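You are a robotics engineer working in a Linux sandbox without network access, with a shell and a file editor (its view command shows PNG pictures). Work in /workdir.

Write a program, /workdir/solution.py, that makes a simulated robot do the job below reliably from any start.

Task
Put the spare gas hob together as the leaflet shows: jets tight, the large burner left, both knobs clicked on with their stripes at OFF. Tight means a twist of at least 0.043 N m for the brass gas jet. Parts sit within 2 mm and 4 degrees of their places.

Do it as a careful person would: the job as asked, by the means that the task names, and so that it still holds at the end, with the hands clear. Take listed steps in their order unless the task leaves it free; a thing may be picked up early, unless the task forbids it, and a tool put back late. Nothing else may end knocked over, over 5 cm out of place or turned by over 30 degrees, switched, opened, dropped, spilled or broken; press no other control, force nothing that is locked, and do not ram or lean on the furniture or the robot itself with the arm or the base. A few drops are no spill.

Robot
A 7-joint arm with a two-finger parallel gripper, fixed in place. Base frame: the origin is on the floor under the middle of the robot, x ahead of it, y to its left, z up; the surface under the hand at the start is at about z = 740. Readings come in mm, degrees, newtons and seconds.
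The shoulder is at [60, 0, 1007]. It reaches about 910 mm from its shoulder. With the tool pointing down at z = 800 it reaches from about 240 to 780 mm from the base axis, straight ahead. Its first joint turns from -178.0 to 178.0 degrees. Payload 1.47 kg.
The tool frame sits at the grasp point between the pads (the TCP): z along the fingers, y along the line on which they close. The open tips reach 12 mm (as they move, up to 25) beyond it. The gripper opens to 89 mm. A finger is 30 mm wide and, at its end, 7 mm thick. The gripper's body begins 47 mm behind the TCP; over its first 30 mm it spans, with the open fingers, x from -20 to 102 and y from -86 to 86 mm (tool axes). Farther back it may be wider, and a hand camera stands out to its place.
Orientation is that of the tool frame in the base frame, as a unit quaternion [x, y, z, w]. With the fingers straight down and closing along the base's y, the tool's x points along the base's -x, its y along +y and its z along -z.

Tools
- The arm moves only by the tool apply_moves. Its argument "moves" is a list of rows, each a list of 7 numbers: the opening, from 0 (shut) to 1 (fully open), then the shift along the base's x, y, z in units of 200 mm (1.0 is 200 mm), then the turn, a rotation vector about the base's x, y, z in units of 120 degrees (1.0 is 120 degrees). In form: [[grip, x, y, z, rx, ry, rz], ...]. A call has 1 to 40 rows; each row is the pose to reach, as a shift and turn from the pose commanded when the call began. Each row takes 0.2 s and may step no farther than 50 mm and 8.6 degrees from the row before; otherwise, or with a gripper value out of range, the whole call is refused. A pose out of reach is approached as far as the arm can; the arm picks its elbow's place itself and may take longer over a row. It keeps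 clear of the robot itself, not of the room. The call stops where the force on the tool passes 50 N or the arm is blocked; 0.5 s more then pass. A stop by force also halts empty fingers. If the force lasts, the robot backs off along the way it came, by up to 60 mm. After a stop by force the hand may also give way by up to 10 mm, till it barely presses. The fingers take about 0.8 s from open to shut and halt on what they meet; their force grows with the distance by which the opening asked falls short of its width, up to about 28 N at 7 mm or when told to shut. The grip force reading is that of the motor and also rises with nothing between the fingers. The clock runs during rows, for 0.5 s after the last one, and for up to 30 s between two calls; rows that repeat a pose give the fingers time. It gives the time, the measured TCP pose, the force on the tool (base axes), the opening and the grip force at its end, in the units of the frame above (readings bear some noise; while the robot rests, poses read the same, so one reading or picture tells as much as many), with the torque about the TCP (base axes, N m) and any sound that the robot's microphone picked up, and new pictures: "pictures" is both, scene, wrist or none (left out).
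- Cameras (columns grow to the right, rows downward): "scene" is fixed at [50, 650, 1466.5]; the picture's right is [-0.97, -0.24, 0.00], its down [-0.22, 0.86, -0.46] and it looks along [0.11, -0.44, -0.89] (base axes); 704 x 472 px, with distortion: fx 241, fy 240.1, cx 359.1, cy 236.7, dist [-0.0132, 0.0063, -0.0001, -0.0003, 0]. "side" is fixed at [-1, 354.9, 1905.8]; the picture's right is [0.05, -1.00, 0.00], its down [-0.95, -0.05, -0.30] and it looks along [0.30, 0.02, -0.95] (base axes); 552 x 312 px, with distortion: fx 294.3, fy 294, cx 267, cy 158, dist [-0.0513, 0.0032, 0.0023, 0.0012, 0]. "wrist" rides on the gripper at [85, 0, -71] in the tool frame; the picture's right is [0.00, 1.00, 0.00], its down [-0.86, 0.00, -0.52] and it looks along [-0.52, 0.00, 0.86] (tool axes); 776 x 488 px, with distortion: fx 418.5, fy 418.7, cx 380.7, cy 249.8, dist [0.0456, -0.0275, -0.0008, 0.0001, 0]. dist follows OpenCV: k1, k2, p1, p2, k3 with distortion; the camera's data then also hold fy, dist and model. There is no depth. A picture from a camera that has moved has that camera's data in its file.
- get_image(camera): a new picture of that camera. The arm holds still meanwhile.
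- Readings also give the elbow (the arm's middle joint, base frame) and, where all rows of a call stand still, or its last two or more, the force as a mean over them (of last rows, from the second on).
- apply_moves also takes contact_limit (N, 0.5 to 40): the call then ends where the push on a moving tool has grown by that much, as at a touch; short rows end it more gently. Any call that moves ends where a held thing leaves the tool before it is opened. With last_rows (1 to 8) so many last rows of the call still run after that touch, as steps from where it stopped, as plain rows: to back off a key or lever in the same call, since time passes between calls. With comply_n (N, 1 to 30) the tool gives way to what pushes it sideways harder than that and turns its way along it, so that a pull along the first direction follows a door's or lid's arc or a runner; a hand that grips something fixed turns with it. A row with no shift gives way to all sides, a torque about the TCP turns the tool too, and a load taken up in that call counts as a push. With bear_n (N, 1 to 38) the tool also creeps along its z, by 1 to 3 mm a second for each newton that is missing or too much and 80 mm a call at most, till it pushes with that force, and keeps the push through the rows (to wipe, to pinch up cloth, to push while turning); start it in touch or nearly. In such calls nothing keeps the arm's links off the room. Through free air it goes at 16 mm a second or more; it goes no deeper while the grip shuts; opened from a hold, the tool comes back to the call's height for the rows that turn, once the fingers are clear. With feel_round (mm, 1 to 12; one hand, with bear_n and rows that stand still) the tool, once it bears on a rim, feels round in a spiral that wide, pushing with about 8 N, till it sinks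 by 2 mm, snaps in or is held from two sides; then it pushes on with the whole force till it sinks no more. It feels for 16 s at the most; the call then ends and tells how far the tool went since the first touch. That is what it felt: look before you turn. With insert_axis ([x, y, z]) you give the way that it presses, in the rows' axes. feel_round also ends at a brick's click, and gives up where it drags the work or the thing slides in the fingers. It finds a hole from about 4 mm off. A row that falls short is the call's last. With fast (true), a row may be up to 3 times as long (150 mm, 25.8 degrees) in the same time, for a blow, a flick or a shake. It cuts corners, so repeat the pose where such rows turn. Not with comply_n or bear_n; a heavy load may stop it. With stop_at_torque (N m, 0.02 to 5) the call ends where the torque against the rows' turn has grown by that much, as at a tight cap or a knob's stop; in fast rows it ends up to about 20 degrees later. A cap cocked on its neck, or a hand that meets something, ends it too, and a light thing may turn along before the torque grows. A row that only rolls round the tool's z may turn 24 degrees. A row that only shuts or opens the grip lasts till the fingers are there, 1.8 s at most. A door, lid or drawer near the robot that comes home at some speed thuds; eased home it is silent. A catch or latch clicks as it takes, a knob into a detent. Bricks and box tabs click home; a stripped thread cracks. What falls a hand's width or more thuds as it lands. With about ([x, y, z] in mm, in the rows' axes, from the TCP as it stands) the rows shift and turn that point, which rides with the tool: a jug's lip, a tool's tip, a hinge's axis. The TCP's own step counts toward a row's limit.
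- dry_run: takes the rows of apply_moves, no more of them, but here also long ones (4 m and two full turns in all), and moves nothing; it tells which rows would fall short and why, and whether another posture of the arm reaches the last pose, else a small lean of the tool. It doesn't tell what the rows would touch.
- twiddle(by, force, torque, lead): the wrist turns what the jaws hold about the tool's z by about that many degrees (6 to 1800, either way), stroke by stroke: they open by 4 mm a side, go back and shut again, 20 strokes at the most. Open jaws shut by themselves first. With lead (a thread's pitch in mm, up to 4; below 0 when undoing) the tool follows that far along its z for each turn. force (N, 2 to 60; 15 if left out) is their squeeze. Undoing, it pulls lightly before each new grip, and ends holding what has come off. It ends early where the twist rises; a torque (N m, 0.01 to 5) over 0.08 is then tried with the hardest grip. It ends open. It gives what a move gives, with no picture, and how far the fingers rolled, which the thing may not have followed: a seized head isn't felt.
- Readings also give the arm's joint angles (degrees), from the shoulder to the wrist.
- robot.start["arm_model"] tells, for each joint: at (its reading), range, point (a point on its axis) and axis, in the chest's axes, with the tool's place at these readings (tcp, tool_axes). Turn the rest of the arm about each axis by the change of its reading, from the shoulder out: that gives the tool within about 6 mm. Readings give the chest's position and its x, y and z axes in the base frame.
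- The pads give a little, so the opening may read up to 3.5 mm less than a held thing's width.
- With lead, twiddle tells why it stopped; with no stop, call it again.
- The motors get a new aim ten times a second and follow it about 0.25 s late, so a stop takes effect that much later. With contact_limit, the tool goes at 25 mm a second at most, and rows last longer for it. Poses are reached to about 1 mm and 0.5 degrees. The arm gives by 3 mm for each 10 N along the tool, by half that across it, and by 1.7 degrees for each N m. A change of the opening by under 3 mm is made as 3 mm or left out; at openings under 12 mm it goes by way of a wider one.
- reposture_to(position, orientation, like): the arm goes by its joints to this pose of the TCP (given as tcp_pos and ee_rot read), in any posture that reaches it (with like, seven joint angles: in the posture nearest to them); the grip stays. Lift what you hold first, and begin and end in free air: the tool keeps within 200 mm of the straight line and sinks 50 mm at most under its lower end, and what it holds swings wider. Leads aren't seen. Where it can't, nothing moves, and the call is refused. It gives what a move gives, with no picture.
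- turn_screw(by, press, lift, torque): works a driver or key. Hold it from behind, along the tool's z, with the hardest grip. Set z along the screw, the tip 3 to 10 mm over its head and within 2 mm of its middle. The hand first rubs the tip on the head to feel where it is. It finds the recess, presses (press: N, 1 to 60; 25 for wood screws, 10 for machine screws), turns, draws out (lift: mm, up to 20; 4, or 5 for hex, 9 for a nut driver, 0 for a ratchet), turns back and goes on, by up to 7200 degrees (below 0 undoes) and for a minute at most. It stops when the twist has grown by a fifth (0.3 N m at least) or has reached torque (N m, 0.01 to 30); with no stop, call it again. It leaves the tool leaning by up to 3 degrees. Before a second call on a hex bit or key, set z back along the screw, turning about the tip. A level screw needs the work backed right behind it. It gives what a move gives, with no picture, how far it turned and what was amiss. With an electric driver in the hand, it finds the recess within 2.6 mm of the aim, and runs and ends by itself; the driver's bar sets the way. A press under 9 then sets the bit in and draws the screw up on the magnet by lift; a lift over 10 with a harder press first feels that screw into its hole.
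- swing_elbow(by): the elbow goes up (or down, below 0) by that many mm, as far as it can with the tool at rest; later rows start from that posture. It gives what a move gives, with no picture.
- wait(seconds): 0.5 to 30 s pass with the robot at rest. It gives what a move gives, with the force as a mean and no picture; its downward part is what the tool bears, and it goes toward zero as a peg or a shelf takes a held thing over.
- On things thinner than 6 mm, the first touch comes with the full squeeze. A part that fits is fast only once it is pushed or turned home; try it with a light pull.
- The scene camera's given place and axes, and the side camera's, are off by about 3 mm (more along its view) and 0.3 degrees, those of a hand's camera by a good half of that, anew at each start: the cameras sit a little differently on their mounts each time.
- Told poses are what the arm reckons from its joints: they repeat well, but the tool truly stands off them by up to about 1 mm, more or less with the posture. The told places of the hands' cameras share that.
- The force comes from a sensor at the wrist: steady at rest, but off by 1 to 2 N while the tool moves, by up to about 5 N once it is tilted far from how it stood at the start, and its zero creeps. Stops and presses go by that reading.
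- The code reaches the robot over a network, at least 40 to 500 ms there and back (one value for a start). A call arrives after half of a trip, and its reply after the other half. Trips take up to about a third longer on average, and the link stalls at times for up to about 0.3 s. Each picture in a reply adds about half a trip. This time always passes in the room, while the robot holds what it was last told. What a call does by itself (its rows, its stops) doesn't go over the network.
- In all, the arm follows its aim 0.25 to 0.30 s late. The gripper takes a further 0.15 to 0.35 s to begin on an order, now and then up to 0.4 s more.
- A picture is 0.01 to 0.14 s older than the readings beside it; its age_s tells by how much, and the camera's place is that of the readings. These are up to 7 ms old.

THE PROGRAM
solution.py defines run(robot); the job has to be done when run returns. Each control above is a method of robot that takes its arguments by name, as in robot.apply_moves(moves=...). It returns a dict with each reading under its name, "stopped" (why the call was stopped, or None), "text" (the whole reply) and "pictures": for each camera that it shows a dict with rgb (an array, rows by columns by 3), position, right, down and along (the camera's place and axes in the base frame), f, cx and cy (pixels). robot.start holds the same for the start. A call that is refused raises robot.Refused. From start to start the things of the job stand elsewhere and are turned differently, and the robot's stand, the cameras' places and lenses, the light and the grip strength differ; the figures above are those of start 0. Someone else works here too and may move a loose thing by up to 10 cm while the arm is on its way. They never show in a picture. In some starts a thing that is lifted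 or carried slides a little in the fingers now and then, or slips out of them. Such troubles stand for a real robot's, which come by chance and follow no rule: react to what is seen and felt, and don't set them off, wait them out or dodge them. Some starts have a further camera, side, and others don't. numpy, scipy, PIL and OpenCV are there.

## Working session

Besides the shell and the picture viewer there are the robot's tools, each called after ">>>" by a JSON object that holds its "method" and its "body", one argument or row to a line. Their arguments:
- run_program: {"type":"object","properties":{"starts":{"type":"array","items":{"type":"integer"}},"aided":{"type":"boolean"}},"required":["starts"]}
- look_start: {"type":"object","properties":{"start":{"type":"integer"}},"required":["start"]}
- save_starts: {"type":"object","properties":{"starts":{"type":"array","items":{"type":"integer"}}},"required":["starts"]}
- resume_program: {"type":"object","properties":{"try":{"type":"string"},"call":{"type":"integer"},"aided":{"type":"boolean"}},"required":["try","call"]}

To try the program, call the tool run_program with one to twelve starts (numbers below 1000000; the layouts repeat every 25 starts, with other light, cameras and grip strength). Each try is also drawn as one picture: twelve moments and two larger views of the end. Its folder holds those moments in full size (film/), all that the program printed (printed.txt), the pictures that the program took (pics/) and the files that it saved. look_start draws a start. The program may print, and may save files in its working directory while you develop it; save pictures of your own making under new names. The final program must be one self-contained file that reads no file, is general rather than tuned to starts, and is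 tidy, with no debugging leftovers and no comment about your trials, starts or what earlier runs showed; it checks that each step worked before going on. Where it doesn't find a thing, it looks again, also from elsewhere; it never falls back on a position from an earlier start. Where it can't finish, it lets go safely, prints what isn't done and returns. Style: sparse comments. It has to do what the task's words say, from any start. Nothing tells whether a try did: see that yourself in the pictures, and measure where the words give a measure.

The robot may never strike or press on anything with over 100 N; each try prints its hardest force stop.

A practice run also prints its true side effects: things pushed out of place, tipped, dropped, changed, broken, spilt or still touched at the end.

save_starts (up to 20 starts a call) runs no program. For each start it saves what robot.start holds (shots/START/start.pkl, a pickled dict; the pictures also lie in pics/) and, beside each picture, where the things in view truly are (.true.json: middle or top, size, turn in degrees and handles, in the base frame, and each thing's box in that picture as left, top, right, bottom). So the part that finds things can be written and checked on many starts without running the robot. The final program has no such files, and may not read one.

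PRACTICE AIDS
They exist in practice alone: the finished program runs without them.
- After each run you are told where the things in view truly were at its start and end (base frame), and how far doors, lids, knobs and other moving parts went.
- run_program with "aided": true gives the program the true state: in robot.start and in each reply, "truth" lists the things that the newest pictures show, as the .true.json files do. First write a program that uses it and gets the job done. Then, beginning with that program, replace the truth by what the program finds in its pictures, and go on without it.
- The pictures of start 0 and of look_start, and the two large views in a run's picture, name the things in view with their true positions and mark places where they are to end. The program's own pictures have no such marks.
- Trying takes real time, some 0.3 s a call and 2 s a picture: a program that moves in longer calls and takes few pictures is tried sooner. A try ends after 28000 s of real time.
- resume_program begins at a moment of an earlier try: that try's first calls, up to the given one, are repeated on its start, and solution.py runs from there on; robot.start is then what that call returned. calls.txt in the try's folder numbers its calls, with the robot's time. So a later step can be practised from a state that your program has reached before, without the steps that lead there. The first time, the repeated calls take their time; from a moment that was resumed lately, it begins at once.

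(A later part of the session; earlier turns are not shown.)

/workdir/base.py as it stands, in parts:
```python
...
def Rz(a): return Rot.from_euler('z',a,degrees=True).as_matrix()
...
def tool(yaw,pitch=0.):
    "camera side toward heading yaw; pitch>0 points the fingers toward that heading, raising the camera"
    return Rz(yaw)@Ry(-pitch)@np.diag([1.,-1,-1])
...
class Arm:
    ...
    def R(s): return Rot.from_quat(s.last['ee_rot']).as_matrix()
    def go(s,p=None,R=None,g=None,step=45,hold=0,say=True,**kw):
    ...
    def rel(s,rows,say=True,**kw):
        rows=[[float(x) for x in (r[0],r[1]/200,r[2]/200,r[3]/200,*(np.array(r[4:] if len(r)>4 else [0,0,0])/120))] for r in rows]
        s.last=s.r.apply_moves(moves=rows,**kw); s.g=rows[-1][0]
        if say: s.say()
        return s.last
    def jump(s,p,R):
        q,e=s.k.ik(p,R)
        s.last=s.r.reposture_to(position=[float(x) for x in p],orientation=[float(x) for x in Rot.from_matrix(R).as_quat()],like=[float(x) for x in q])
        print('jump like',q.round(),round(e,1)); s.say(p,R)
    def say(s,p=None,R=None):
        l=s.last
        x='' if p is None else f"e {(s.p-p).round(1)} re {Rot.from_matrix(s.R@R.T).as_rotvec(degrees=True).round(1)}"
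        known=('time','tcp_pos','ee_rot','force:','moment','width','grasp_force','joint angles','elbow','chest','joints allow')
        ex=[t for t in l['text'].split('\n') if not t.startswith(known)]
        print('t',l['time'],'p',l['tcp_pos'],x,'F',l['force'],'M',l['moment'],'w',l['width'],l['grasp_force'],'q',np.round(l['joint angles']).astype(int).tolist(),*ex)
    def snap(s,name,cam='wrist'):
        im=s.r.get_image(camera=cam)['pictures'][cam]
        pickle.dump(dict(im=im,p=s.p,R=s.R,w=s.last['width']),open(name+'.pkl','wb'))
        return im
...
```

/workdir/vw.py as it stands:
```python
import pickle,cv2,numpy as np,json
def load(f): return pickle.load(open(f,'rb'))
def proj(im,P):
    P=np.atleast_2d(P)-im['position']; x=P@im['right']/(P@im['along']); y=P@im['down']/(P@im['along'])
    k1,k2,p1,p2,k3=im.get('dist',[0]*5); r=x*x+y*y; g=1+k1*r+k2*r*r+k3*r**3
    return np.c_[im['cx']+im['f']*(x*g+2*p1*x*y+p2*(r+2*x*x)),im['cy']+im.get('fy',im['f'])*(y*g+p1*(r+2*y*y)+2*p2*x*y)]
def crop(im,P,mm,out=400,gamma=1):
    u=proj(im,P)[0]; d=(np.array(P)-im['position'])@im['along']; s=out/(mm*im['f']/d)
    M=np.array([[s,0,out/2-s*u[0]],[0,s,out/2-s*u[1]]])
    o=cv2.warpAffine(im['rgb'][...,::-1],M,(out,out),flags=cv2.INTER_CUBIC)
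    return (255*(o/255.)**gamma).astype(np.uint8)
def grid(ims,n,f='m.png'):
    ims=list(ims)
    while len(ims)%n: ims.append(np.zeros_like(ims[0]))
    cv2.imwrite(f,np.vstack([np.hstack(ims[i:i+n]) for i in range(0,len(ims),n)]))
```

```bash
cd /workdir; cut -c1-130 runs/005_start0/printed.txt | head -10; python3 -c "
from vw import *
d='runs/005_start0/'
grid([cv2.resize(load(f'{d}{n}.pkl')['im']['rgb'][...,::-1],None,fx=.6,fy=.6,interpolation=cv2.INTER_AREA) for n in ['hob0','hob1','hob3','hob6','hob9','hob11','hob12','f0','f70']],3,'m.png')
"
```

```text
jump like [ 36. -10.  -0. 123.  -0.  68. -13.] 0.0
t 3.5 p [399.8, 250.0, 999.7] e [-0.2  0.  -0.3] re [0.1 0.  0. ] F [0.1, -0.2, -0.4] M [0.03, 0.01, 0.0] w 88.8 0.0 q [38, -10, -
1 0 t 39.6 p [393.0, 332.8, 802.1]  F [-0.5, 0.2, 0.8] M [-0.04, -0.02, -0.01] w 88.8 0.0 q [7, 19, 38, 128, -18, 39, -81] stopped
0.8 0 t 44.3 p [393.0, 332.7, 808.4]  F [-0.5, -0.2, 0.4] M [0.01, -0.04, 0.01] w 70.8 0.1 q [7, 18, 38, 127, -18, 40, -81] stoppe
0.6 0 t 48.7 p [392.3, 332.8, 812.2]  F [-0.3, 0.4, 0.6] M [-0.04, -0.05, 0.01] w 52.8 0.1 q [7, 18, 39, 127, -18, 40, -81] stoppe
0.4 0 t 53.0 p [392.3, 332.8, 814.3]  F [-0.5, 0.1, 0.1] M [-0.03, -0.05, 0.0] w 36.0 0.0 q [6, 17, 39, 128, -17, 40, -82] stopped
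0.28 0 t 57.2 p [392.9, 333.5, 814.9]  F [-0.3, -0.2, 0.9] M [0.01, -0.03, 0.0] w 24.8 0.2 q [6, 18, 39, 127, -17, 41, -82] stoppe
0.15 0 t 61.6 p [393.1, 332.8, 814.9]  F [-0.4, 0.4, 0.3] M [-0.05, -0.06, 0.0] w 12.8 0.0 q [6, 17, 39, 127, -16, 40, -82] stoppe
0 0 t 65.9 p [392.3, 333.9, 814.1]  F [-0.3, 0.0, 0.7] M [-0.05, -0.03, 0.01] w 0.0 22.7 q [7, 18, 39, 127, -17, 41, -82] stopped 
0.15 -15 t 70.2 p [392.8, 333.3, 817.8]  F [0.1, 0.1, 0.1] M [-0.02, 0.01, 0.0] w 12.8 0.0 q [16, 17, 35, 126, -35, 46, -63] stopp
```

View /workdir/m.png

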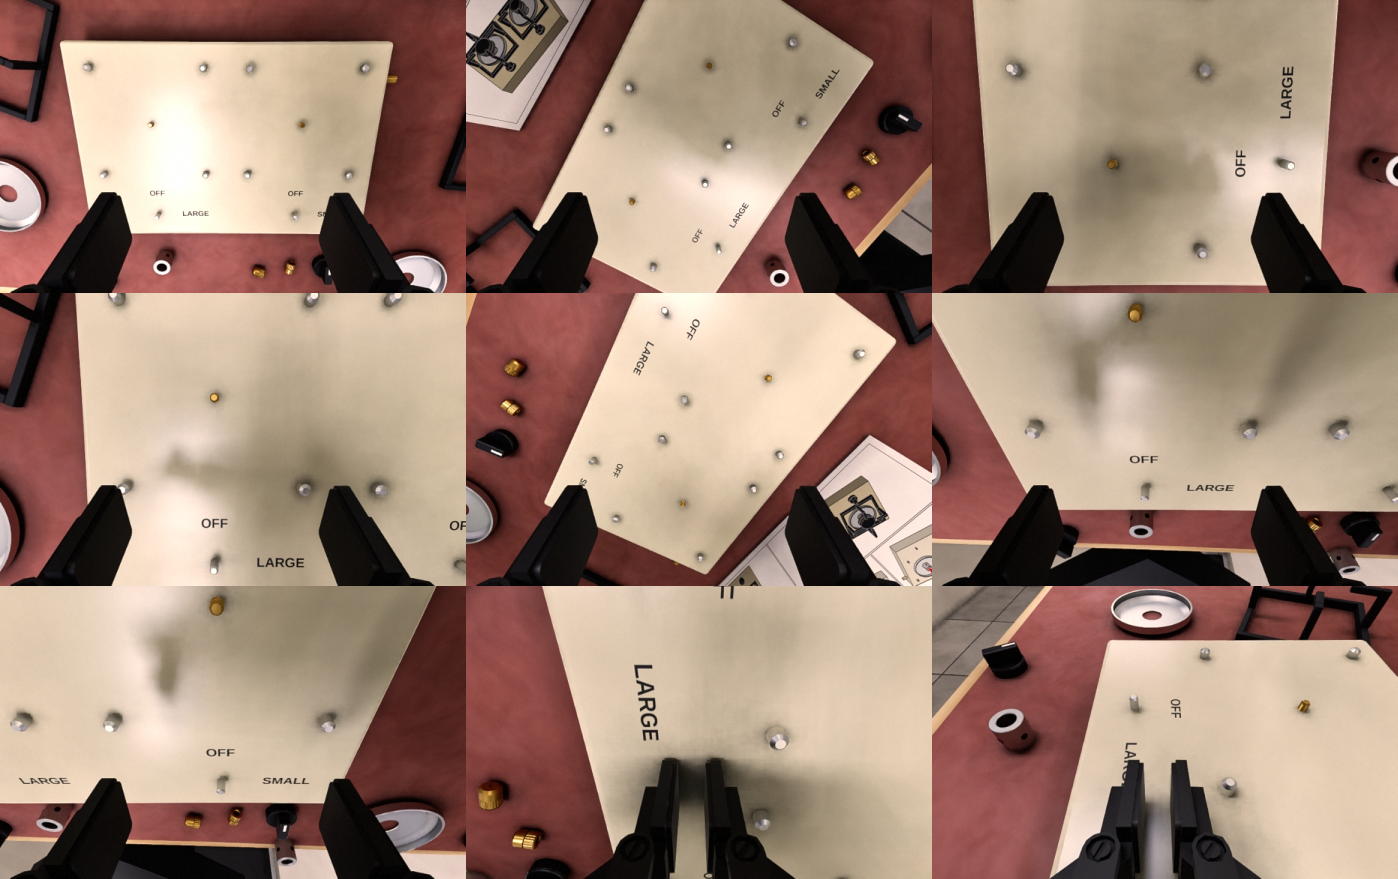

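View /workdir/runs/005_start0/film.png

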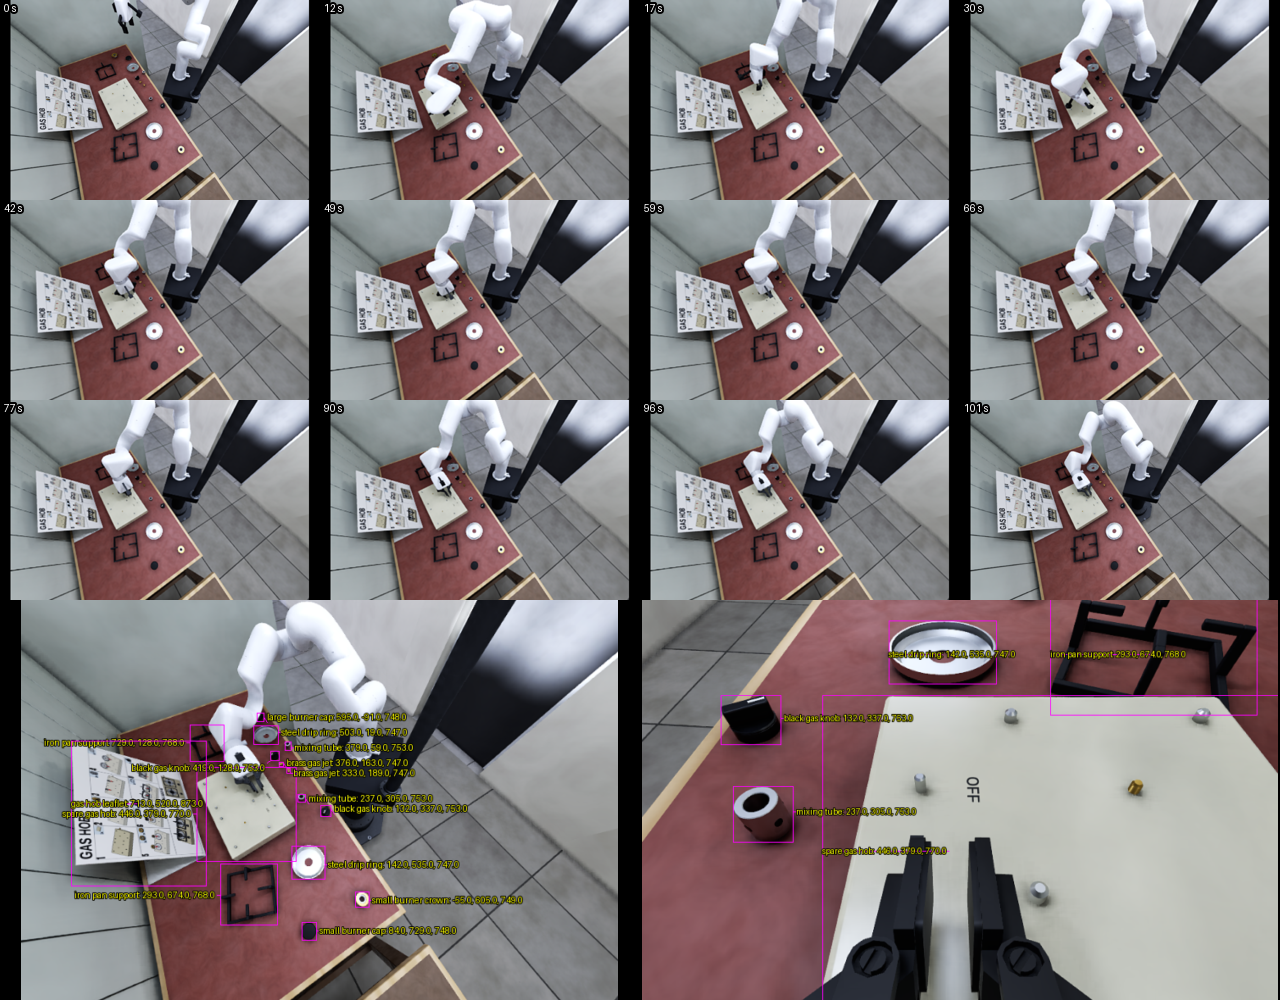

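```bash
cd /workdir
cat >> vw.py <<'E'
def ortho(im,c,yaw,z,sx,sy,res):
    from base import Rz
    xs=np.arange(-sx/2,sx/2+1e-6,res); ys=np.arange(sy/2,-sy/2-1e-6,-res)
    X,Y=np.meshgrid(xs,ys); P=np.c_[X.ravel(),Y.ravel(),0*X.ravel()]@Rz(yaw).T+[c[0],c[1],z]
    u=proj(im,P).astype(np.float32).reshape(*X.shape,2)
    return cv2.remap(im['rgb'],u[...,0],u[...,1],cv2.INTER_LINEAR),P.reshape(*X.shape,3)
E
python3 -c "
from vw import *
d='runs/005_start0/'
o=[]
for n in ['hob0','hob1','hob9','hob10']:
    a=ortho(load(f'{d}{n}.pkl')['im'],(446,379),-41,790,400,260,.5)[0][...,::-1].copy()
    for x in range(0,801,40): cv2.line(a,(x,0),(x,8 if x%200 else 20),(0,255,0))
    for y in range(20,521,40): cv2.line(a,(0,y),(8 if (y-260)%200 else 20,y),(0,255,0))
    o.append(a)
grid(o[:2],2)
"
```

```text
(no output)
```

View /workdir/m.png

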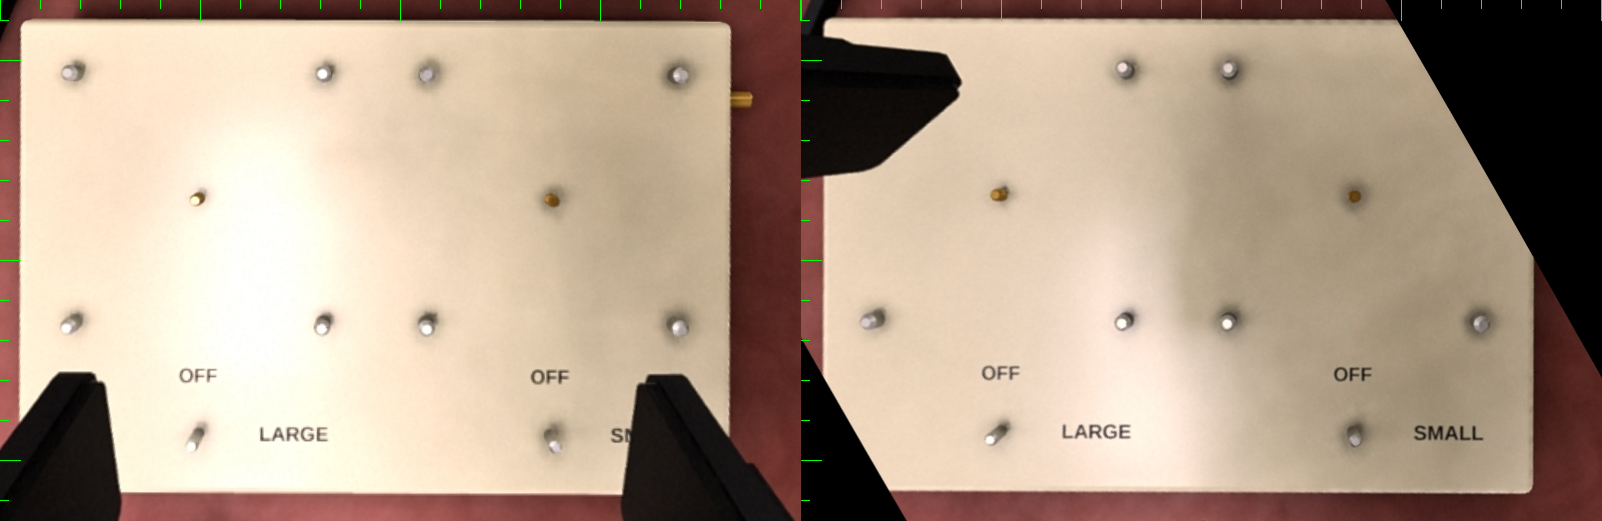

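```bash
cd /workdir; cat > ba.py <<'E'
from vw import *
from base import *
from scipy.optimize import least_squares
d='runs/005_start0/'
V=[load(f'{d}hob{i}.pkl') for i in range(13)]
yaw=-41.; c=np.array([446,379,790.])+Rz(yaw)@[-12,0,0]
F={'o1':(-88,-57,20),'o2':(88,-57,20),'l':(-40,-86,36),'s':(135.5,-86,36)}
obs=[];o=[]
for i,v in enumerate(V):
    im=v['im']
    for n,(x,y,w) in F.items():
        a,P=ortho(im,c+Rz(yaw)@[x,y,0],yaw,790,w+16,22,.2)
        g=cv2.GaussianBlur(a.astype(np.float32).mean(2),(0,0),1)
        if (cv2.erode(g,np.ones((1,1)))<25).mean()>.2 or (a.max(2)==0).any(): continue
        bg=cv2.morphologyEx(g,cv2.MORPH_CLOSE,np.ones((21,21)))
        if bg.min()<.6*bg.max(): continue
        dk=1-g/bg; m=np.maximum(cv2.dilate(dk,np.ones((31,21))),.5*dk.max())
        wt=np.clip((dk/m-.3)/.4,0,1)
        p=(P*wt[...,None]).sum((0,1))/wt.sum()
        obs.append((i,n,proj(im,p)[0])); print(i,n,(Rz(-yaw)@(p-c)).round(2),round(wt.sum()*.04))
    for n,x in (('s1',-88),('s2',88)):
        a,P=ortho(im,c+Rz(yaw)@[x,32,0],yaw,794,24,24,.2)
        if (a.max(2)==0).any(): continue
        a=a.astype(np.float32); s=(a[...,0]-a[...,2])/(a[...,0]+10)
        s-=np.median(s); wt=np.clip((s/np.percentile(s,98)-.3)/.3,0,1)
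        if s.max()<.2: continue
        o.append(np.hstack([a[...,::-1],np.dstack([wt*255]*3)]).astype(np.uint8))
        p=(P*wt[...,None]).sum((0,1))/wt.sum()
        obs.append((i,n,proj(im,p)[0])); print(i,n,(Rz(-yaw)@(p-c)).round(2),round(wt.sum()*.04))
grid(o,6)
names=['o1','o2','l','s','s1','s2']
def fix(v,x):
    im=dict(v['im']); R=v['R']; D=R@Rot.from_rotvec(x[3:6],degrees=True).as_matrix()@R.T
    im['position']=im['position']+R@x[:3]
    for k in('right','down','along'): im[k]=D@im[k]
    im['f']*=1+x[6]; im['fy']*=1+x[6]
    return im
def res(x):
    P=dict(zip(names,x[7:].reshape(-1,3)))
    r=[(proj(fix(V[i],x),c+Rz(yaw)@P[n])[0]-u)*np.linalg.norm(V[i]['im']['position']-c-Rz(yaw)@P[n])/418 for i,n,u in obs]
    return np.r_[np.ravel(r),x[6]*1000]
x0=np.r_[np.zeros(7),np.ravel([(*F[n][:2],0) for n in names[:4]]),-88,32,4,88,32,4]
s=least_squares(res,x0,loss='soft_l1',f_scale=.3)
print(s.x[:7].round(3)); print(s.x[7:].reshape(-1,3).round(2))
for (i,n,u),r in zip(obs,s.fun[:-1].reshape(-1,2)): print(i,n,r.round(2),end='; ')
pickle.dump(s.x,open('cal0.pkl','wb'))
E
python3 ba.py | tail -n 8
```

```text
[ 0.025  1.204 -0.408 -0.025  0.008 -0.128 -0.   ]
[[-88.07 -57.36   0.8 ]
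 [ 87.65 -57.75   0.69]
 [-38.55 -87.     0.65]
 [134.5  -87.47   0.83]
 [-87.01  31.05   2.95]
 [ 88.57  30.7    3.4 ]]
0 o1 [0.42 0.15]; 0 o2 [0.09 0.12]; 0 l [0.36 0.05]; 0 s1 [-0.91  0.5 ]; 0 s2 [0.02 0.05]; 1 o1 [-0.03  0.05]; 1 o2 [-0.11  0.07]; 1 l [-0.03 -0.21]; 1 s [-0.16 -0.13]; 1 s1 [ 0.11 -0.05]; 1 s2 [-0.11  0.16]; 2 o1 [0.01 0.01]; 2 o2 [ 0.33 -0.01]; 2 l [0.11 0.01]; 2 s1 [ 0.07 -0.09]; 2 s2 [ 0.31 -0.04]; 3 o1 [0.02 0.04]; 3 l [-0.04  0.12]; 3 s1 [-0.1 -0.1]; 4 o2 [-0.17 -0.  ]; 4 s [-0.26 -0.29]; 4 s2 [-0.15 -0.11]; 5 o2 [ 0.04 -0.11]; 5 s [-0.22  0.26]; 5 s2 [ 0.05 -0.1 ]; 6 o1 [-0.25 -0.17]; 6 l [ 0.01 -0.17]; 6 s1 [-0.16 -0.15]; 7 o1 [0.25 0.43]; 7 s1 [0.33 0.33]; 8 o2 [0.21 0.14]; 8 s2 [0.12 0.14]; 9 o1 [ 0.03 -0.29]; 9 o2 [-0.09 -0.08]; 9 l [-0.03 -0.24]; 9 s1 [-0.28 -0.19]; 9 s2 [ 0.06 -0.13]; 10 o1 [-0.03 -0.1 ]; 10 o2 [-0.04  0.24]; 10 l [-0.05 -0.05]; 10 s [-0.25 -0.01]; 10 s1 [ 0.24 -0.1 ]; 10 s2 [-0.03  0.18]; 11 o1 [0.14 0.14]; 11 l [0.19 0.16]; 12 o2 [-0.11 -0.05]; 12 l [-0.09 -0.01]; 12 s [0.05 0.08]; 
```

View /workdir/m.png

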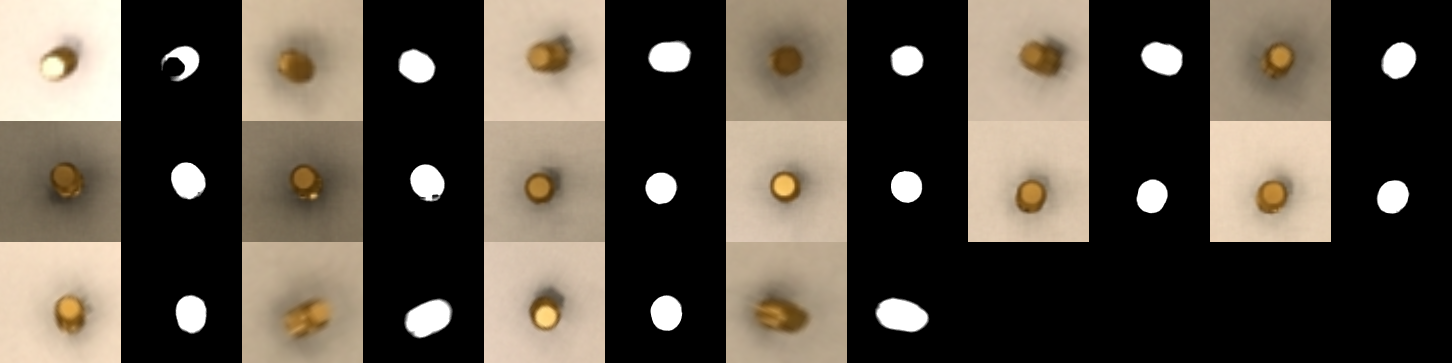

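```bash
cd /workdir
cat >> base.py <<'E'
def truth(a,name,near=None):
    T=[t for t in a.r.get_image(camera='wrist')['truth'] if name in t['name']]
    if near is not None: T.sort(key=lambda t:np.linalg.norm(np.array(t['centre'][:2])-near[:2]))
    if T: print('TRUTH',name,T[0]['centre'],T[0]['yaw'],T[0]['tilt'],T[0]['foot_top_z'])
    return T[0] if T else None
def fine(a,p,R=None,g=None,tol=.25,**kw):
    p=np.array(p,float); R=a.R if R is None else R
    for i in range(4):
        a.go(p,R,g=g,hold=1,say=False,**kw)
        if np.linalg.norm(a.p-p)<tol: break
    print('fine',i,end=' '); a.say(p,R)
HY=-41.12; HC=np.array([446,379,790.])+Rz(-41)@[-11.22,30.88,0]
W=lambda *v: HC+Rz(HY)@np.array(v,float)
Z=np.array([0,0,1.])
E
cat > e1.py <<'E'
def run(robot):
    a=Arm(robot)
    a.jump(np.array([376,163,860.]),tool(34))
    t=truth(a,'jet',np.array([376,163]))
    p=np.array(t['centre']); bore=t['yaw']+180
    a.go(p+Z*50,tool(bore),g=.33,hold=2); fine(a,[*p[:2],766.5])
    a.rel([[0,0,0,0]]); a.snap('a0')
    a.go(a.p+Z*100,say=False)
    hd=HY+90+60; s=W(0,-100,0)
    a.go(s+Z*70,tool(hd),say=False); fine(a,s+Z*32); a.snap('a1')
    a.go(s+Z*22,step=2,contact_limit=2)
    a.rel([[.3,0,0,0]]); a.go(a.p+Z*40); a.snap('a2')
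    t=truth(a,'jet',s); p=np.array(t['centre']); bore=t['yaw']+180
    R=tool(bore,70); u=Rz(bore)@[1,0,0]
    A=p*[1,1,0]+Z*790.8-u*3.0
    tcp=A-R@[-15,0,24.9]
    a.go(tcp+Z*40,R); fine(a,tcp+Z*5); a.go(tcp-Z*3,step=1,contact_limit=1.5); fine(a,a.p+Z*.7)
    a.snap('a3'); a.rel([[0,0,0,0]]); a.snap('a4'); 
    off=a.R.T@(p-a.p); print('off',off)
    a.go(a.p+Z*40); R=tool(bore,-20); a.go(s+Z*25-R@off,R); a.snap('a5'); truth(a,'jet',s)
    fine(a,s+Z*13-R@off,R)
    a.go(a.p-Z*8,step=1,contact_limit=1.5); truth(a,'jet',s)
    a.rel([[.3,0,0,0]]); a.go(a.p+Z*40); a.snap('a6')
    t=truth(a,'jet',s); p=np.array(t['centre'])
    R=tool(HY+90); a.go(p+Z*50,R); a.snap('a7'); fine(a,[*p[:2],790+25+5],R); a.rel([[0,0,0,0]]); a.snap('a8')
    a.go(a.p+Z*25); st=W(-88,0,0); a.go(st+Z*50); fine(a,st+Z*40,R); a.snap('a9'); truth(a,'jet',st)
    a.go(st+Z*28,step=1,contact_limit=2); truth(a,'jet',st); a.snap('a10')
E
cat base.py e1.py > solution.py
```

```text
(no output)
```

>>> {"method": "run_program", "body": {
  "starts": [0],
  "aided": true
}}

```text
start 0: the program ran to its end; ended at 68 s after 67 calls; force stops 0; side effects: hob jet large is still touched; picture: runs/006_start0/film.png
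truly, at the start (base frame, mm): spare gas hob middle [446.0, 379.0, 770.0], turned -41.0 degrees; mixing tube middle [379.0, 59.0, 753.0], turned 15.0 degrees; steel drip ring middle [503.0, 19.0, 747.0], turned -51.0 degrees; large burner crown middle [747.0, -91.0, 749.0], turned -121.0 degrees; large burner cap middle [595.0, -91.0, 748.0], turned 120.0 degrees; iron pan support middle [729.0, 128.0, 768.0], turned 43.0 degrees; mixing tube middle [237.0, 305.0, 753.0], turned 19.0 degrees; steel drip ring middle [142.0, 535.0, 747.0], turned 25.0 degrees; small burner crown middle [-55.0, 605.0, 749.0], turned -161.0 degrees; small burner cap middle [84.0, 729.0, 748.0], turned 126.0 degrees; iron pan support middle [293.0, 674.0, 768.0], turned 26.0 degrees; brass gas jet middle [376.0, 163.0, 747.0], turned -146.0 degrees; black gas knob middle [419.0, 128.0, 753.0], turned -39.0 degrees; brass gas jet middle [333.0, 189.0, 747.0], turned 119.0 degrees; black gas knob middle [132.0, 337.0, 753.0], turned -11.0 degrees
truly, at the end (base frame, mm): spare gas hob middle [446.0, 379.0, 770.0], turned -41.0 degrees; mixing tube middle [379.0, 59.0, 753.0], turned 15.0 degrees; steel drip ring middle [503.0, 19.0, 747.0], turned -51.0 degrees; large burner crown middle [747.0, -91.0, 749.0], turned -121.0 degrees; large burner cap middle [595.0, -91.0, 748.0], turned 120.0 degrees; iron pan support middle [729.0, 128.0, 768.0], turned 43.0 degrees; mixing tube middle [237.0, 305.0, 753.0], turned 19.0 degrees; steel drip ring middle [142.0, 535.0, 747.0], turned 25.0 degrees; small burner crown middle [-55.0, 605.0, 749.0], turned -161.0 degrees; small burner cap middle [84.0, 729.0, 748.0], turned 126.0 degrees; iron pan support middle [293.0, 674.0, 768.0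], turned 26.0 degrees; brass gas jet middle [392.0, 466.0, 804.0], turned 19.0 degrees; black gas knob middle [419.0, 128.0, 753.0], turned -39.0 degrees; brass gas jet middle [333.0, 189.0, 747.0], turned 119.0 degrees; black gas knob middle [132.0, 337.0, 753.0], turned -11.0 degrees; gas hob leaflet middle [713.0, 520.0, 873.0], turned -45.0 degrees
 [110, 41, -34, 155, 52, -57, 23]
t 44.1 p [407.7, 340.4, 837.8] e [0.2 0.4 0.9] re [ 0.1 -0.3 -0.2] F [0.3, 0.6, -0.5] M [-0.08, 0.06, 0.03] w 18.0 27.7 q [25, 70, 49, 48, 146, -92, -140]
TRUTH jet [392.0, 335.0, 815.0] 19.0 89 [807.0, 824.0]
fine 3 t 48.3 p [408.2, 339.9, 825.0] e [ 0.7 -0.1  0.1] re [ 0.1 -0.4  0.3] F [-0.4, 0.2, -0.6] M [-0.02, -0.03, 0.02] w 18.0 27.9 q [25, 71, 49, 48, 146, -91, -140]
t 50.4 p [408.3, 339.9, 819.3] e [0.1 0.  2.3] re [-0.   0.1 -0.1] F [-0.1, 0.2, 0.0] M [0.0, -0.01, 0.01] w 18.0 28.0 q [25, 71, 49, 48, 145, -90, -140] stopped in row 8: the force on the tool changed by as much as was asked; the commanded pose now lies on the row's line, as far along as the tool got
TRUTH jet [393.0, 334.0, 797.0] 20.0 89 [789.0, 805.0]
t 51.7 p [408.3, 339.9, 819.3]  F [-0.3, 0.3, -0.4] M [-0.04, -0.03, 0.03] w 27.2 0.0 q [25, 71, 49, 48, 145, -90, -140] mean force: [-0.32, 0.29, -0.27]
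t 52.5 p [408.3, 340.7, 859.5] e [0.  0.8 0.2] re [ 0.1  0.1 -0.2] F [-0.4, 0.3, -0.2] M [-0.05, -0.05, 0.01] w 27.2 0.0 q [26, 69, 50, 46, 146, -95, -140]
TRUTH jet [393.0, 334.0, 797.0] 19.0 90 [789.0, 805.0]
t 54.2 p [392.5, 332.5, 846.0] e [-0.5 -1.5 -1. ] re [-0.2  0.2  0. ] F [-0.4, 0.4, -0.2] M [-0.05, -0.07, 0.01] w 27.2 0.0 q [13, 47, 54, 89, 139, -66, -153]
fine 3 t 58.2 p [392.9, 334.7, 820.4] e [-0.1  0.7  0.4] re [-0.  -0.3  0.4] F [-0.2, 0.3, -0.2] M [-0.03, -0.04, 0.0] w 27.2 0.1 q [14, 49, 53, 90, 137, -62, -151]
t 59.4 p [392.9, 334.7, 820.4]  F [-0.2, 0.0, -0.1] M [-0.01, -0.04, 0.0] w 21.2 27.3 q [14, 49, 53, 90, 137, -62, -151] mean force: [-0.27, 0.09, -0.04]
t 60.5 p [392.5, 334.1, 845.4] e [-0.4 -0.6  0. ] re [0. 0. 0.] F [-0.5, 0.4, -0.5] M [-0.06, -0.08, 0.0] w 21.2 27.9 q [12, 48, 55, 89, 138, -65, -152]
t 62.6 p [391.0, 466.5, 839.5] e [-0.5 -1.  -0.5] re [ 0.4 -0.1 -0.2] F [-0.4, 0.2, 0.0] M [-0.03, -0.06, 0.01] w 21.2 27.6 q [44, 79, 73, 28, 110, -92, -158]
fine 3 t 66.5 p [390.8, 466.5, 829.0] e [-0.7 -1.  -1. ] re [ 0.2 -0.1 -0.4] F [0.0, 0.2, -0.1] M [-0.03, 0.0, 0.0] w 21.2 28.2 q [46, 81, 76, 23, 106, -92, -160]
TRUTH jet [391.0, 466.0, 806.0] 19.0 91 [797.0, 814.0]
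t 68.3 p [391.6, 466.2, 827.3] e [ 0.1 -1.3  9.3] re [0.1 0.  0. ] F [0.1, -0.2, 0.1] M [0.02, -0.03, 0.0] w 21.2 27.9 q [44, 81, 78, 27, 105, -92, -158] stopped in row 5: the force on the tool changed by as much as was asked; the commanded pose now lies on the row's line, as far along as the tool got
TRUTH jet [392.0, 466.0, 804.0] 19.0 91 [796.0, 812.0]
```

```bash
cd /workdir; cut -c1-210 runs/006_start0/printed.txt | head -24; python3 -c "
from vw import *
d='runs/006_start0/'
grid([load(f'{d}a{n}.pkl')['im']['rgb'][150:488,210:550,::-1] for n in range(11)],4,'m.png')
"
```

```text
jump like [ 27. -12.  -0. 149.  -0.  43.  -7.] 0.0
t 3.6 p [376.1, 163.3, 860.1] e [0.1 0.3 0.1] re [-0.1  0.1  0.2] F [0.0, 0.0, 0.0] M [0.0, 0.0, 0.0] w 88.8 0.0 q [28, -12, 0, 149, 0, 43, -7]
TRUTH jet [376.0, 163.0, 747.0] -146.0 90 [740.0, 754.0]
t 5.6 p [375.8, 162.8, 796.7] e [-0.2 -0.2 -0.3] re [ 0.2 -0.2 -0.2] F [0.1, -0.1, 0.1] M [0.01, 0.02, 0.01] w 29.6 0.2 q [27, -2, 0, 152, 0, 30, -6] mean force: [0.1, 0.13, -0.3]
fine 3 t 9.6 p [375.9, 163.1, 766.6] e [-0.1  0.1  0.1] re [0. 0. 0.] F [-0.2, 0.2, -0.4] M [-0.03, -0.03, 0.0] w 29.6 0.1 q [27, 4, 0, 153, 0, 23, -6]
t 10.9 p [375.9, 163.1, 766.7]  F [-0.1, 0.3, -0.3] M [-0.02, -0.01, 0.0] w 14.0 28.2 q [27, 4, 0, 153, 0, 23, -6] mean force: [-0.16, 0.28, -0.21]
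fine 3 t 18.9 p [391.3, 333.9, 822.2] e [-0.7 -0.4  0.2] re [-0.3  0.2 -0.2] F [-0.3, 0.1, -0.5] M [-0.01, -0.03, 0.0] w 14.0 27.8 q [37, 13, 8, 127, -3, 40, -61]
t 20.7 p [392.6, 334.4, 816.4] e [0.6 0.1 4.4] re [0. 0. 0.] F [-0.1, -0.2, 0.1] M [0.0, 0.0, 0.0] w 14.0 27.6 q [37, 14, 8, 127, -3, 40, -61] stopped in row 6: the force on the tool changed by as much as was a
t 21.9 p [392.6, 334.4, 816.4]  F [0.0, 0.1, -0.3] M [-0.01, 0.0, 0.0] w 26.8 0.1 q [37, 14, 8, 127, -3, 40, -61] mean force: [0.03, 0.06, -0.17]
t 22.6 p [391.8, 334.6, 856.1] e [-0.8  0.2 -0.3] re [ 0.1 -0.2  0.1] F [-0.1, 0.2, -0.6] M [-0.01, -0.02, -0.03] w 26.8 0.0 q [36, 9, 9, 126, -2, 46, -62]
TRUTH jet [391.0, 334.0, 797.0] -161.0 90 [789.0, 805.0]
t 27.4 p [370.8, 327.1, 854.0] e [-0.1  0.   0.6] re [ 0.1 -0.  -0.1] F [0.2, 0.5, -0.2] M [-0.01, 0.0, -0.05] w 26.8 0.0 q [111, 41, -35, 156, 52, -57, 24]
fine 3 t 31.3 p [370.8, 326.7, 819.3] e [-0.1 -0.4  0.9] re [-0.1 -0.  -0.1] F [0.1, 0.0, -0.4] M [0.02, -0.04, 0.01] w 26.8 0.1 q [108, 49, -31, 153, 51, -59, 30]
t 33.7 p [370.9, 327.6, 812.8] e [0.  0.5 2.4] re [0.1 0.  0.1] F [0.0, 0.5, 0.2] M [0.0, -0.02, -0.03] w 26.8 0.0 q [107, 51, -30, 152, 51, -60, 30] stopped in row 9: the force on the tool changed by as much a
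fine 3 t 37.6 p [371.1, 327.7, 813.6] e [0.2 0.1 0.1] re [0. 0. 0.] F [0.1, 0.2, -0.1] M [0.0, 0.01, -0.02] w 26.8 0.1 q [107, 50, -30, 152, 51, -59, 30]
t 39.1 p [370.2, 327.2, 813.5]  F [-0.1, 0.5, -0.2] M [-0.01, -0.02, -0.07] w 18.0 27.7 q [107, 50, -30, 152, 51, -60, 30] mean force: [0.04, 0.31, -0.13]
off [-8.03866943  0.33668233 26.19916867]
t 39.9 p [370.5, 327.5, 853.7] e [0.3 0.3 0.2] re [-0.1  0.1 -0.1] F [0.0, 0.1, -0.5] M [0.02, -0.04, -0.01] w 18.0 27.8 q [110, 41, -34, 155, 52, -57, 23]
t 44.1 p [407.7, 340.4, 837.8] e [0.2 0.4 0.9] re [ 0.1 -0.3 -0.2] F [0.3, 0.6, -0.5] M [-0.08, 0.06, 0.03] w 18.0 27.7 q [25, 70, 49, 48, 146, -92, -140]
TRUTH jet [392.0, 335.0, 815.0] 19.0 89 [807.0, 824.0]
fine 3 t 48.3 p [408.2, 339.9, 825.0] e [ 0.7 -0.1  0.1] re [ 0.1 -0.4  0.3] F [-0.4, 0.2, -0.6] M [-0.02, -0.03, 0.02] w 18.0 27.9 q [25, 71, 49, 48, 146, -91, -140]
t 50.4 p [408.3, 339.9, 819.3] e [0.1 0.  2.3] re [-0.   0.1 -0.1] F [-0.1, 0.2, 0.0] M [0.0, -0.01, 0.01] w 18.0 28.0 q [25, 71, 49, 48, 145, -90, -140] stopped in row 8: the force on the tool changed by as mu
TRUTH jet [393.0, 334.0, 797.0] 20.0 89 [789.0, 805.0]
t 51.7 p [408.3, 339.9, 819.3]  F [-0.3, 0.3, -0.4] M [-0.04, -0.03, 0.03] w 27.2 0.0 q [25, 71, 49, 48, 145, -90, -140] mean force: [-0.32, 0.29, -0.27]
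```

View /workdir/m.png

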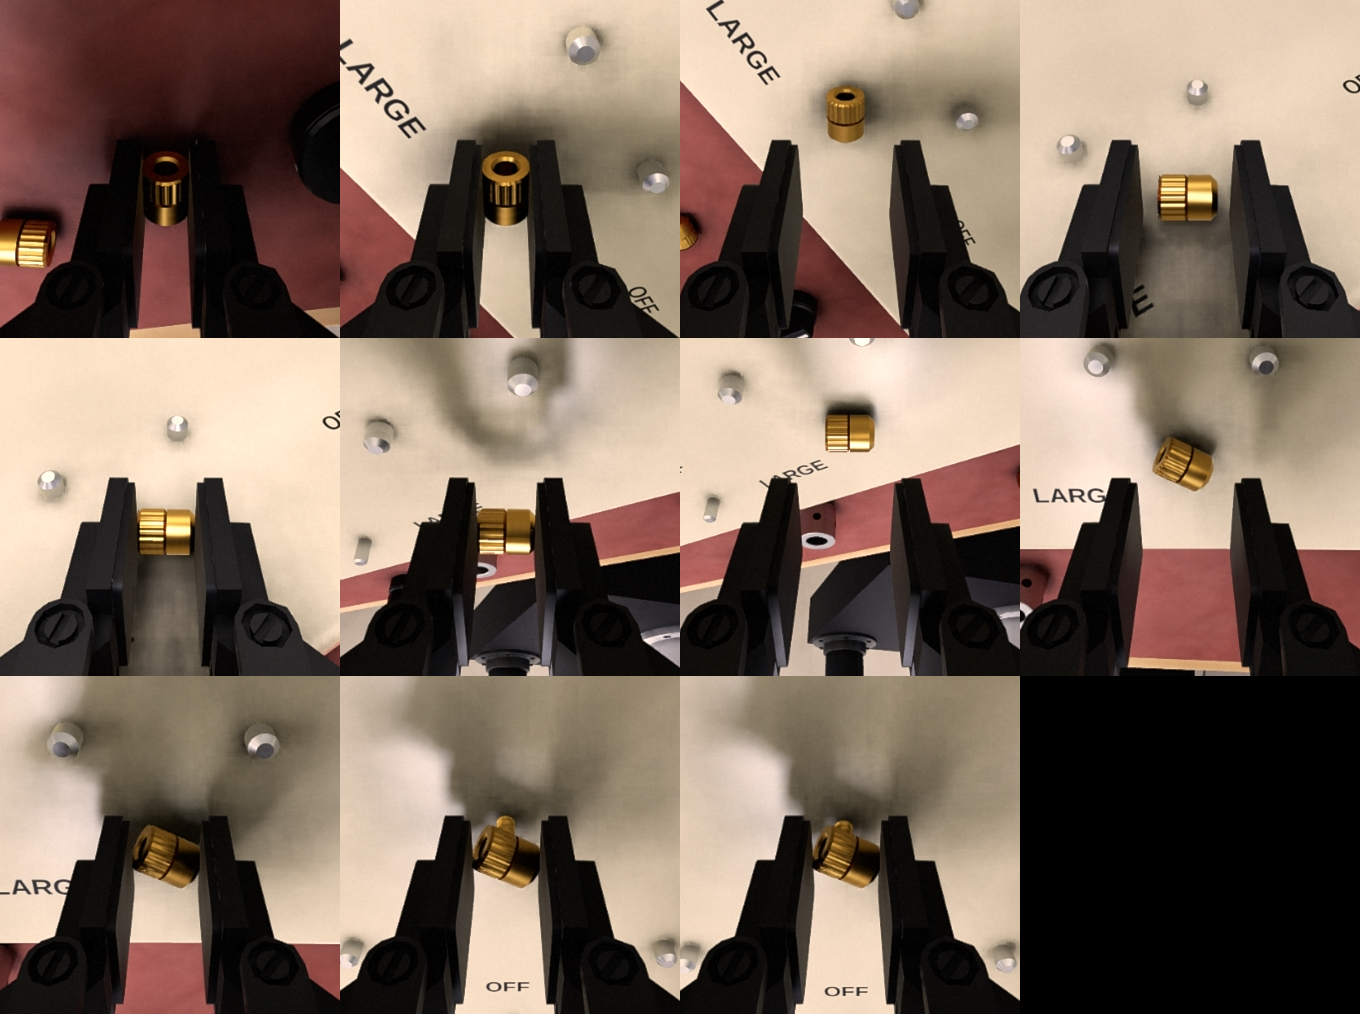

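```bash
cd /workdir; cat > e1.py <<'E'
def run(robot):
    a=Arm(robot)
    a.jump(W(-88,0,80),tool(50))
    p0=a.p; R0=a.R; c=np.zeros(3)
    def mv(d,n=1,hold=0,**kw):
        nonlocal c
        d=np.array(d,float); a.rel([[1,*(d*k/n)] for k in range(1,n+1)]+[[1,*d]]*hold,say=False,**kw); c=c+d
        print(d,n,hold,kw or '','err',(a.p-p0-c).round(1),Rot.from_matrix(a.R@R0.T).as_rotvec(degrees=True).round(2))
    for i in range(3): mv([0,0,0])
    for i in range(6): mv([.2,0,0])
    for i in range(4): mv([-.5,0,0])
    for i in range(4): mv([0,1,0],hold=2)
    for i in range(4): mv([0,0,-2],hold=2)
    for i in range(4): mv([0,0,-5],5,hold=2)
    for i in range(3): mv([0,0,20],1,hold=2); mv([0,0,-20],1,hold=2)
    for i in range(3): mv([0,0,5],5,contact_limit=3); mv([0,0,-5],5,contact_limit=3)
    for i in range(3): mv([20,0,0],1,hold=2); mv([-20,0,0],1,hold=2)
E
cat base.py e1.py > solution.py
```

```text
(no output)
```

>>> {"method": "run_program", "body": {
  "starts": [0]
}}

```text
start 0: the program ran to its end; ended at 55 s after 44 calls; force stops 0; side effects: none; picture: runs/007_start0/film.png
truly, at the start (base frame, mm): spare gas hob middle [446.0, 379.0, 770.0], turned -41.0 degrees; mixing tube middle [379.0, 59.0, 753.0], turned 15.0 degrees; steel drip ring middle [503.0, 19.0, 747.0], turned -51.0 degrees; large burner crown middle [747.0, -91.0, 749.0], turned -121.0 degrees; large burner cap middle [595.0, -91.0, 748.0], turned 120.0 degrees; iron pan support middle [729.0, 128.0, 768.0], turned 43.0 degrees; mixing tube middle [237.0, 305.0, 753.0], turned 19.0 degrees; steel drip ring middle [142.0, 535.0, 747.0], turned 25.0 degrees; small burner crown middle [-55.0, 605.0, 749.0], turned -161.0 degrees; small burner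 cap middle [84.0, 729.0, 748.0], turned 126.0 degrees; iron pan support middle [293.0, 674.0, 768.0], turned 26.0 degrees; brass gas jet middle [376.0, 163.0, 747.0], turned -146.0 degrees; black gas knob middle [419.0, 128.0, 753.0], turned -39.0 degrees; brass gas jet middle [333.0, 189.0, 747.0], turned 119.0 degrees; black gas knob middle [132.0, 337.0, 753.0], turned -11.0 degrees
truly, at the end (base frame, mm): spare gas hob middle [446.0, 379.0, 770.0], turned -41.0 degrees; mixing tube middle [379.0, 59.0, 753.0], turned 15.0 degrees; steel drip ring middle [503.0, 19.0, 747.0], turned -51.0 degrees; large burner crown middle [747.0, -91.0, 749.0], turned -121.0 degrees; large burner cap middle [595.0, -91.0, 748.0], turned 120.0 degrees; iron pan support middle [729.0, 128.0, 768.0], turned 43.0 degrees; mixing tube middle [237.0, 305.0, 753.0], turned 19.0 degrees; steel drip ring middle [142.0, 535.0, 747.0], turned 25.0 degrees; small burner crown middle [-55.0, 605.0, 749.0], turned -161.0 degrees; small burner cap middle [84.0, 729.0, 748.0], turned 126.0 degrees; iron pan support middle [293.0, 674.0, 768.0], turned 26.0 degrees; brass gas jet middle [376.0, 163.0, 747.0], turned -146.0 degrees; black gas knob middle [419.0, 128.0, 753.0], turned -39.0 degrees; brass gas jet middle [333.0, 189.0, 747.0], turned 119.0 degrees; black gas knob middle [132.0, 337.0, 753.0], turned -11.0 degrees; gas hob leaflet middle [713.0, 520.0, 873.0], turned -45.0 degrees
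15 -0.06  0.15]
[0.2 0.  0. ] 1 0  err [-0.2  0.  -0.1] [ 0.15 -0.06  0.15]
[0.2 0.  0. ] 1 0  err [-0.4  0.  -0.1] [ 0.15 -0.06  0.15]
[0.2 0.  0. ] 1 0  err [-0.6  0.  -0.1] [ 0.15 -0.06  0.15]
[0.2 0.  0. ] 1 0  err [ 0.3  0.2 -0.1] [ 0.15 -0.06  0.15]
[0.2 0.  0. ] 1 0  err [-0.1  0.2 -0.2] [ 0.15 -0.06  0.15]
[0.2 0.  0. ] 1 0  err [-0.3  0.2 -0.2] [ 0.15 -0.06  0.15]
[-0.5  0.   0. ] 1 0  err [ 0.2  0.2 -0.2] [ 0.15 -0.06  0.15]
[-0.5  0.   0. ] 1 0  err [-0.4 -0.3 -0.3] [0.   0.   0.15]
[-0.5  0.   0. ] 1 0  err [ 0.2 -0.3 -0.3] [ 0.15 -0.06  0.15]
[-0.5  0.   0. ] 1 0  err [-0.5 -0.2 -0.3] [0.   0.   0.15]
[0. 1. 0.] 1 2  err [-0.5 -0.3 -0.2] [ 0.15 -0.06  0.15]
[0. 1. 0.] 1 2  err [ 0.2 -0.2 -0.2] [ 0.15 -0.06  0.15]
[0. 1. 0.] 1 2  err [-0.  -0.2 -0.3] [ 0.15 -0.06  0.15]
[0. 1. 0.] 1 2  err [-0.3 -0.2 -0.3] [ 0.15 -0.06  0.15]
[ 0.  0. -2.] 1 2  err [-0.3 -0.2 -0.5] [0.   0.   0.15]
[ 0.  0. -2.] 1 2  err [-0.4 -0.2 -0.5] [ 0.15 -0.06  0.15]
[ 0.  0. -2.] 1 2  err [-0.3 -0.3 -0.6] [ 0.15 -0.06  0.15]
[ 0.  0. -2.] 1 2  err [-0.4 -0.3 -0.4] [ 0.15 -0.06  0.15]
[ 0.  0. -5.] 5 2  err [-0.2 -0.1 -0.7] [0.   0.   0.15]
[ 0.  0. -5.] 5 2  err [-0.2 -0.1 -0.4] [0.   0.   0.15]
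[ 0.  0. -5.] 5 2  err [-0.1  0.3 -0.8] [ 0.15 -0.06  0.15]
[ 0.  0. -5.] 5 2  err [-0.1  0.  -0.7] [0.   0.   0.15]
[ 0.  0. 20.] 1 2  err [-0.5 -0.7 -0.4] [ 0.15 -0.06  0.15]
[  0.   0. -20.] 1 2  err [-0.1  0.1 -0.7] [0.   0.   0.15]
[ 0.  0. 20.] 1 2  err [-0.5 -0.3 -0.5] [ 0.15 -0.06  0.15]
[  0.   0. -20.] 1 2  err [-0.5 -0.1 -0.9] [0.   0.   0.15]
[ 0.  0. 20.] 1 2  err [-0.5 -0.1 -0.3] [ 0.15 -0.06  0.15]
[  0.   0. -20.] 1 2  err [-0.2  0.2 -0.4] [0.   0.   0.15]
[0. 0. 5.] 5 0 {'contact_limit': 3} err [-0.3  0.1 -0.5] [ 0.15 -0.06  0.15]
[ 0.  0. -5.] 5 0 {'contact_limit': 3} err [-0.   0.4 -0.3] [0.   0.   0.15]
[0. 0. 5.] 5 0 {'contact_limit': 3} err [-0.5  0.2 -0.6] [ 0.15 -0.06  0.15]
[ 0.  0. -5.] 5 0 {'contact_limit': 3} err [-0.3  0.1 -1. ] [0.   0.   0.15]
[0. 0. 5.] 5 0 {'contact_limit': 3} err [-0.3  0.1 -0.6] [ 0.15 -0.06  0.15]
[ 0.  0. -5.] 5 0 {'contact_limit': 3} err [-0.1  0.5 -0.3] [0.   0.   0.15]
[20.  0.  0.] 1 2  err [-0.4  0.1 -0.1] [0.   0.   0.15]
[-20.   0.   0.] 1 2  err [-0.7  0.3  0. ] [ 0.15 -0.06  0.15]
[20.  0.  0.] 1 2  err [-0.3  0.1 -0.3] [0.   0.   0.15]
[-20.   0.   0.] 1 2  err [ 0.1  0.4 -0.3] [ 0.15 -0.06  0.15]
[20.  0.  0.] 1 2  err [-0.4  0.  -0.4] [0.   0.   0.15]
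[-20.   0.   0.] 1 2  err [-0.1 -0.3 -0.2] [ 0.15 -0.06  0.15]
```

```bash
cd /workdir; cat > e1.py <<'E'
def run(robot):
    a=Arm(robot)
    a.jump(W(-88,-60,50),tool(50))
    p0=a.p; c=np.zeros(3); ref=None
    def mv(d,n=1,hold=0,**kw):
        nonlocal c,ref
        d=np.array(d,float); a.rel([[1,*(d*k/n)] for k in range(1,n+1)]+[[1,*d]]*hold,say=False,pictures='wrist',**kw); c=c+d
        im=a.last['pictures']['wrist']
        g=im['rgb'].mean(2).astype(np.float32)
        u=proj(im,W(-88,0,3))[0]
        if ref is None: ref=(g,u.astype(int))
        x,y=ref[1]; w=np.float32([[1,0,20],[0,1,20]])
        cc,w=cv2.findTransformECC(ref[0][y-20:y+20,x-20:x+20],g[y-40:y+40,x-40:x+40],w,cv2.MOTION_TRANSLATION)
        print(c.round(1),'told',(a.p-p0).round(1),'px told',(u-ref[1]).round(2),'seen',(w[:,2]-20).round(2),a.last['joint angles'][:4])
    mv([0,0,0])
    for i in range(10): mv([.2,0,0],hold=1)
    for i in range(8): mv([-.3,0,0],hold=1)
E
cat base.py vw.py e1.py > solution.py
```

```text
(no output)
```

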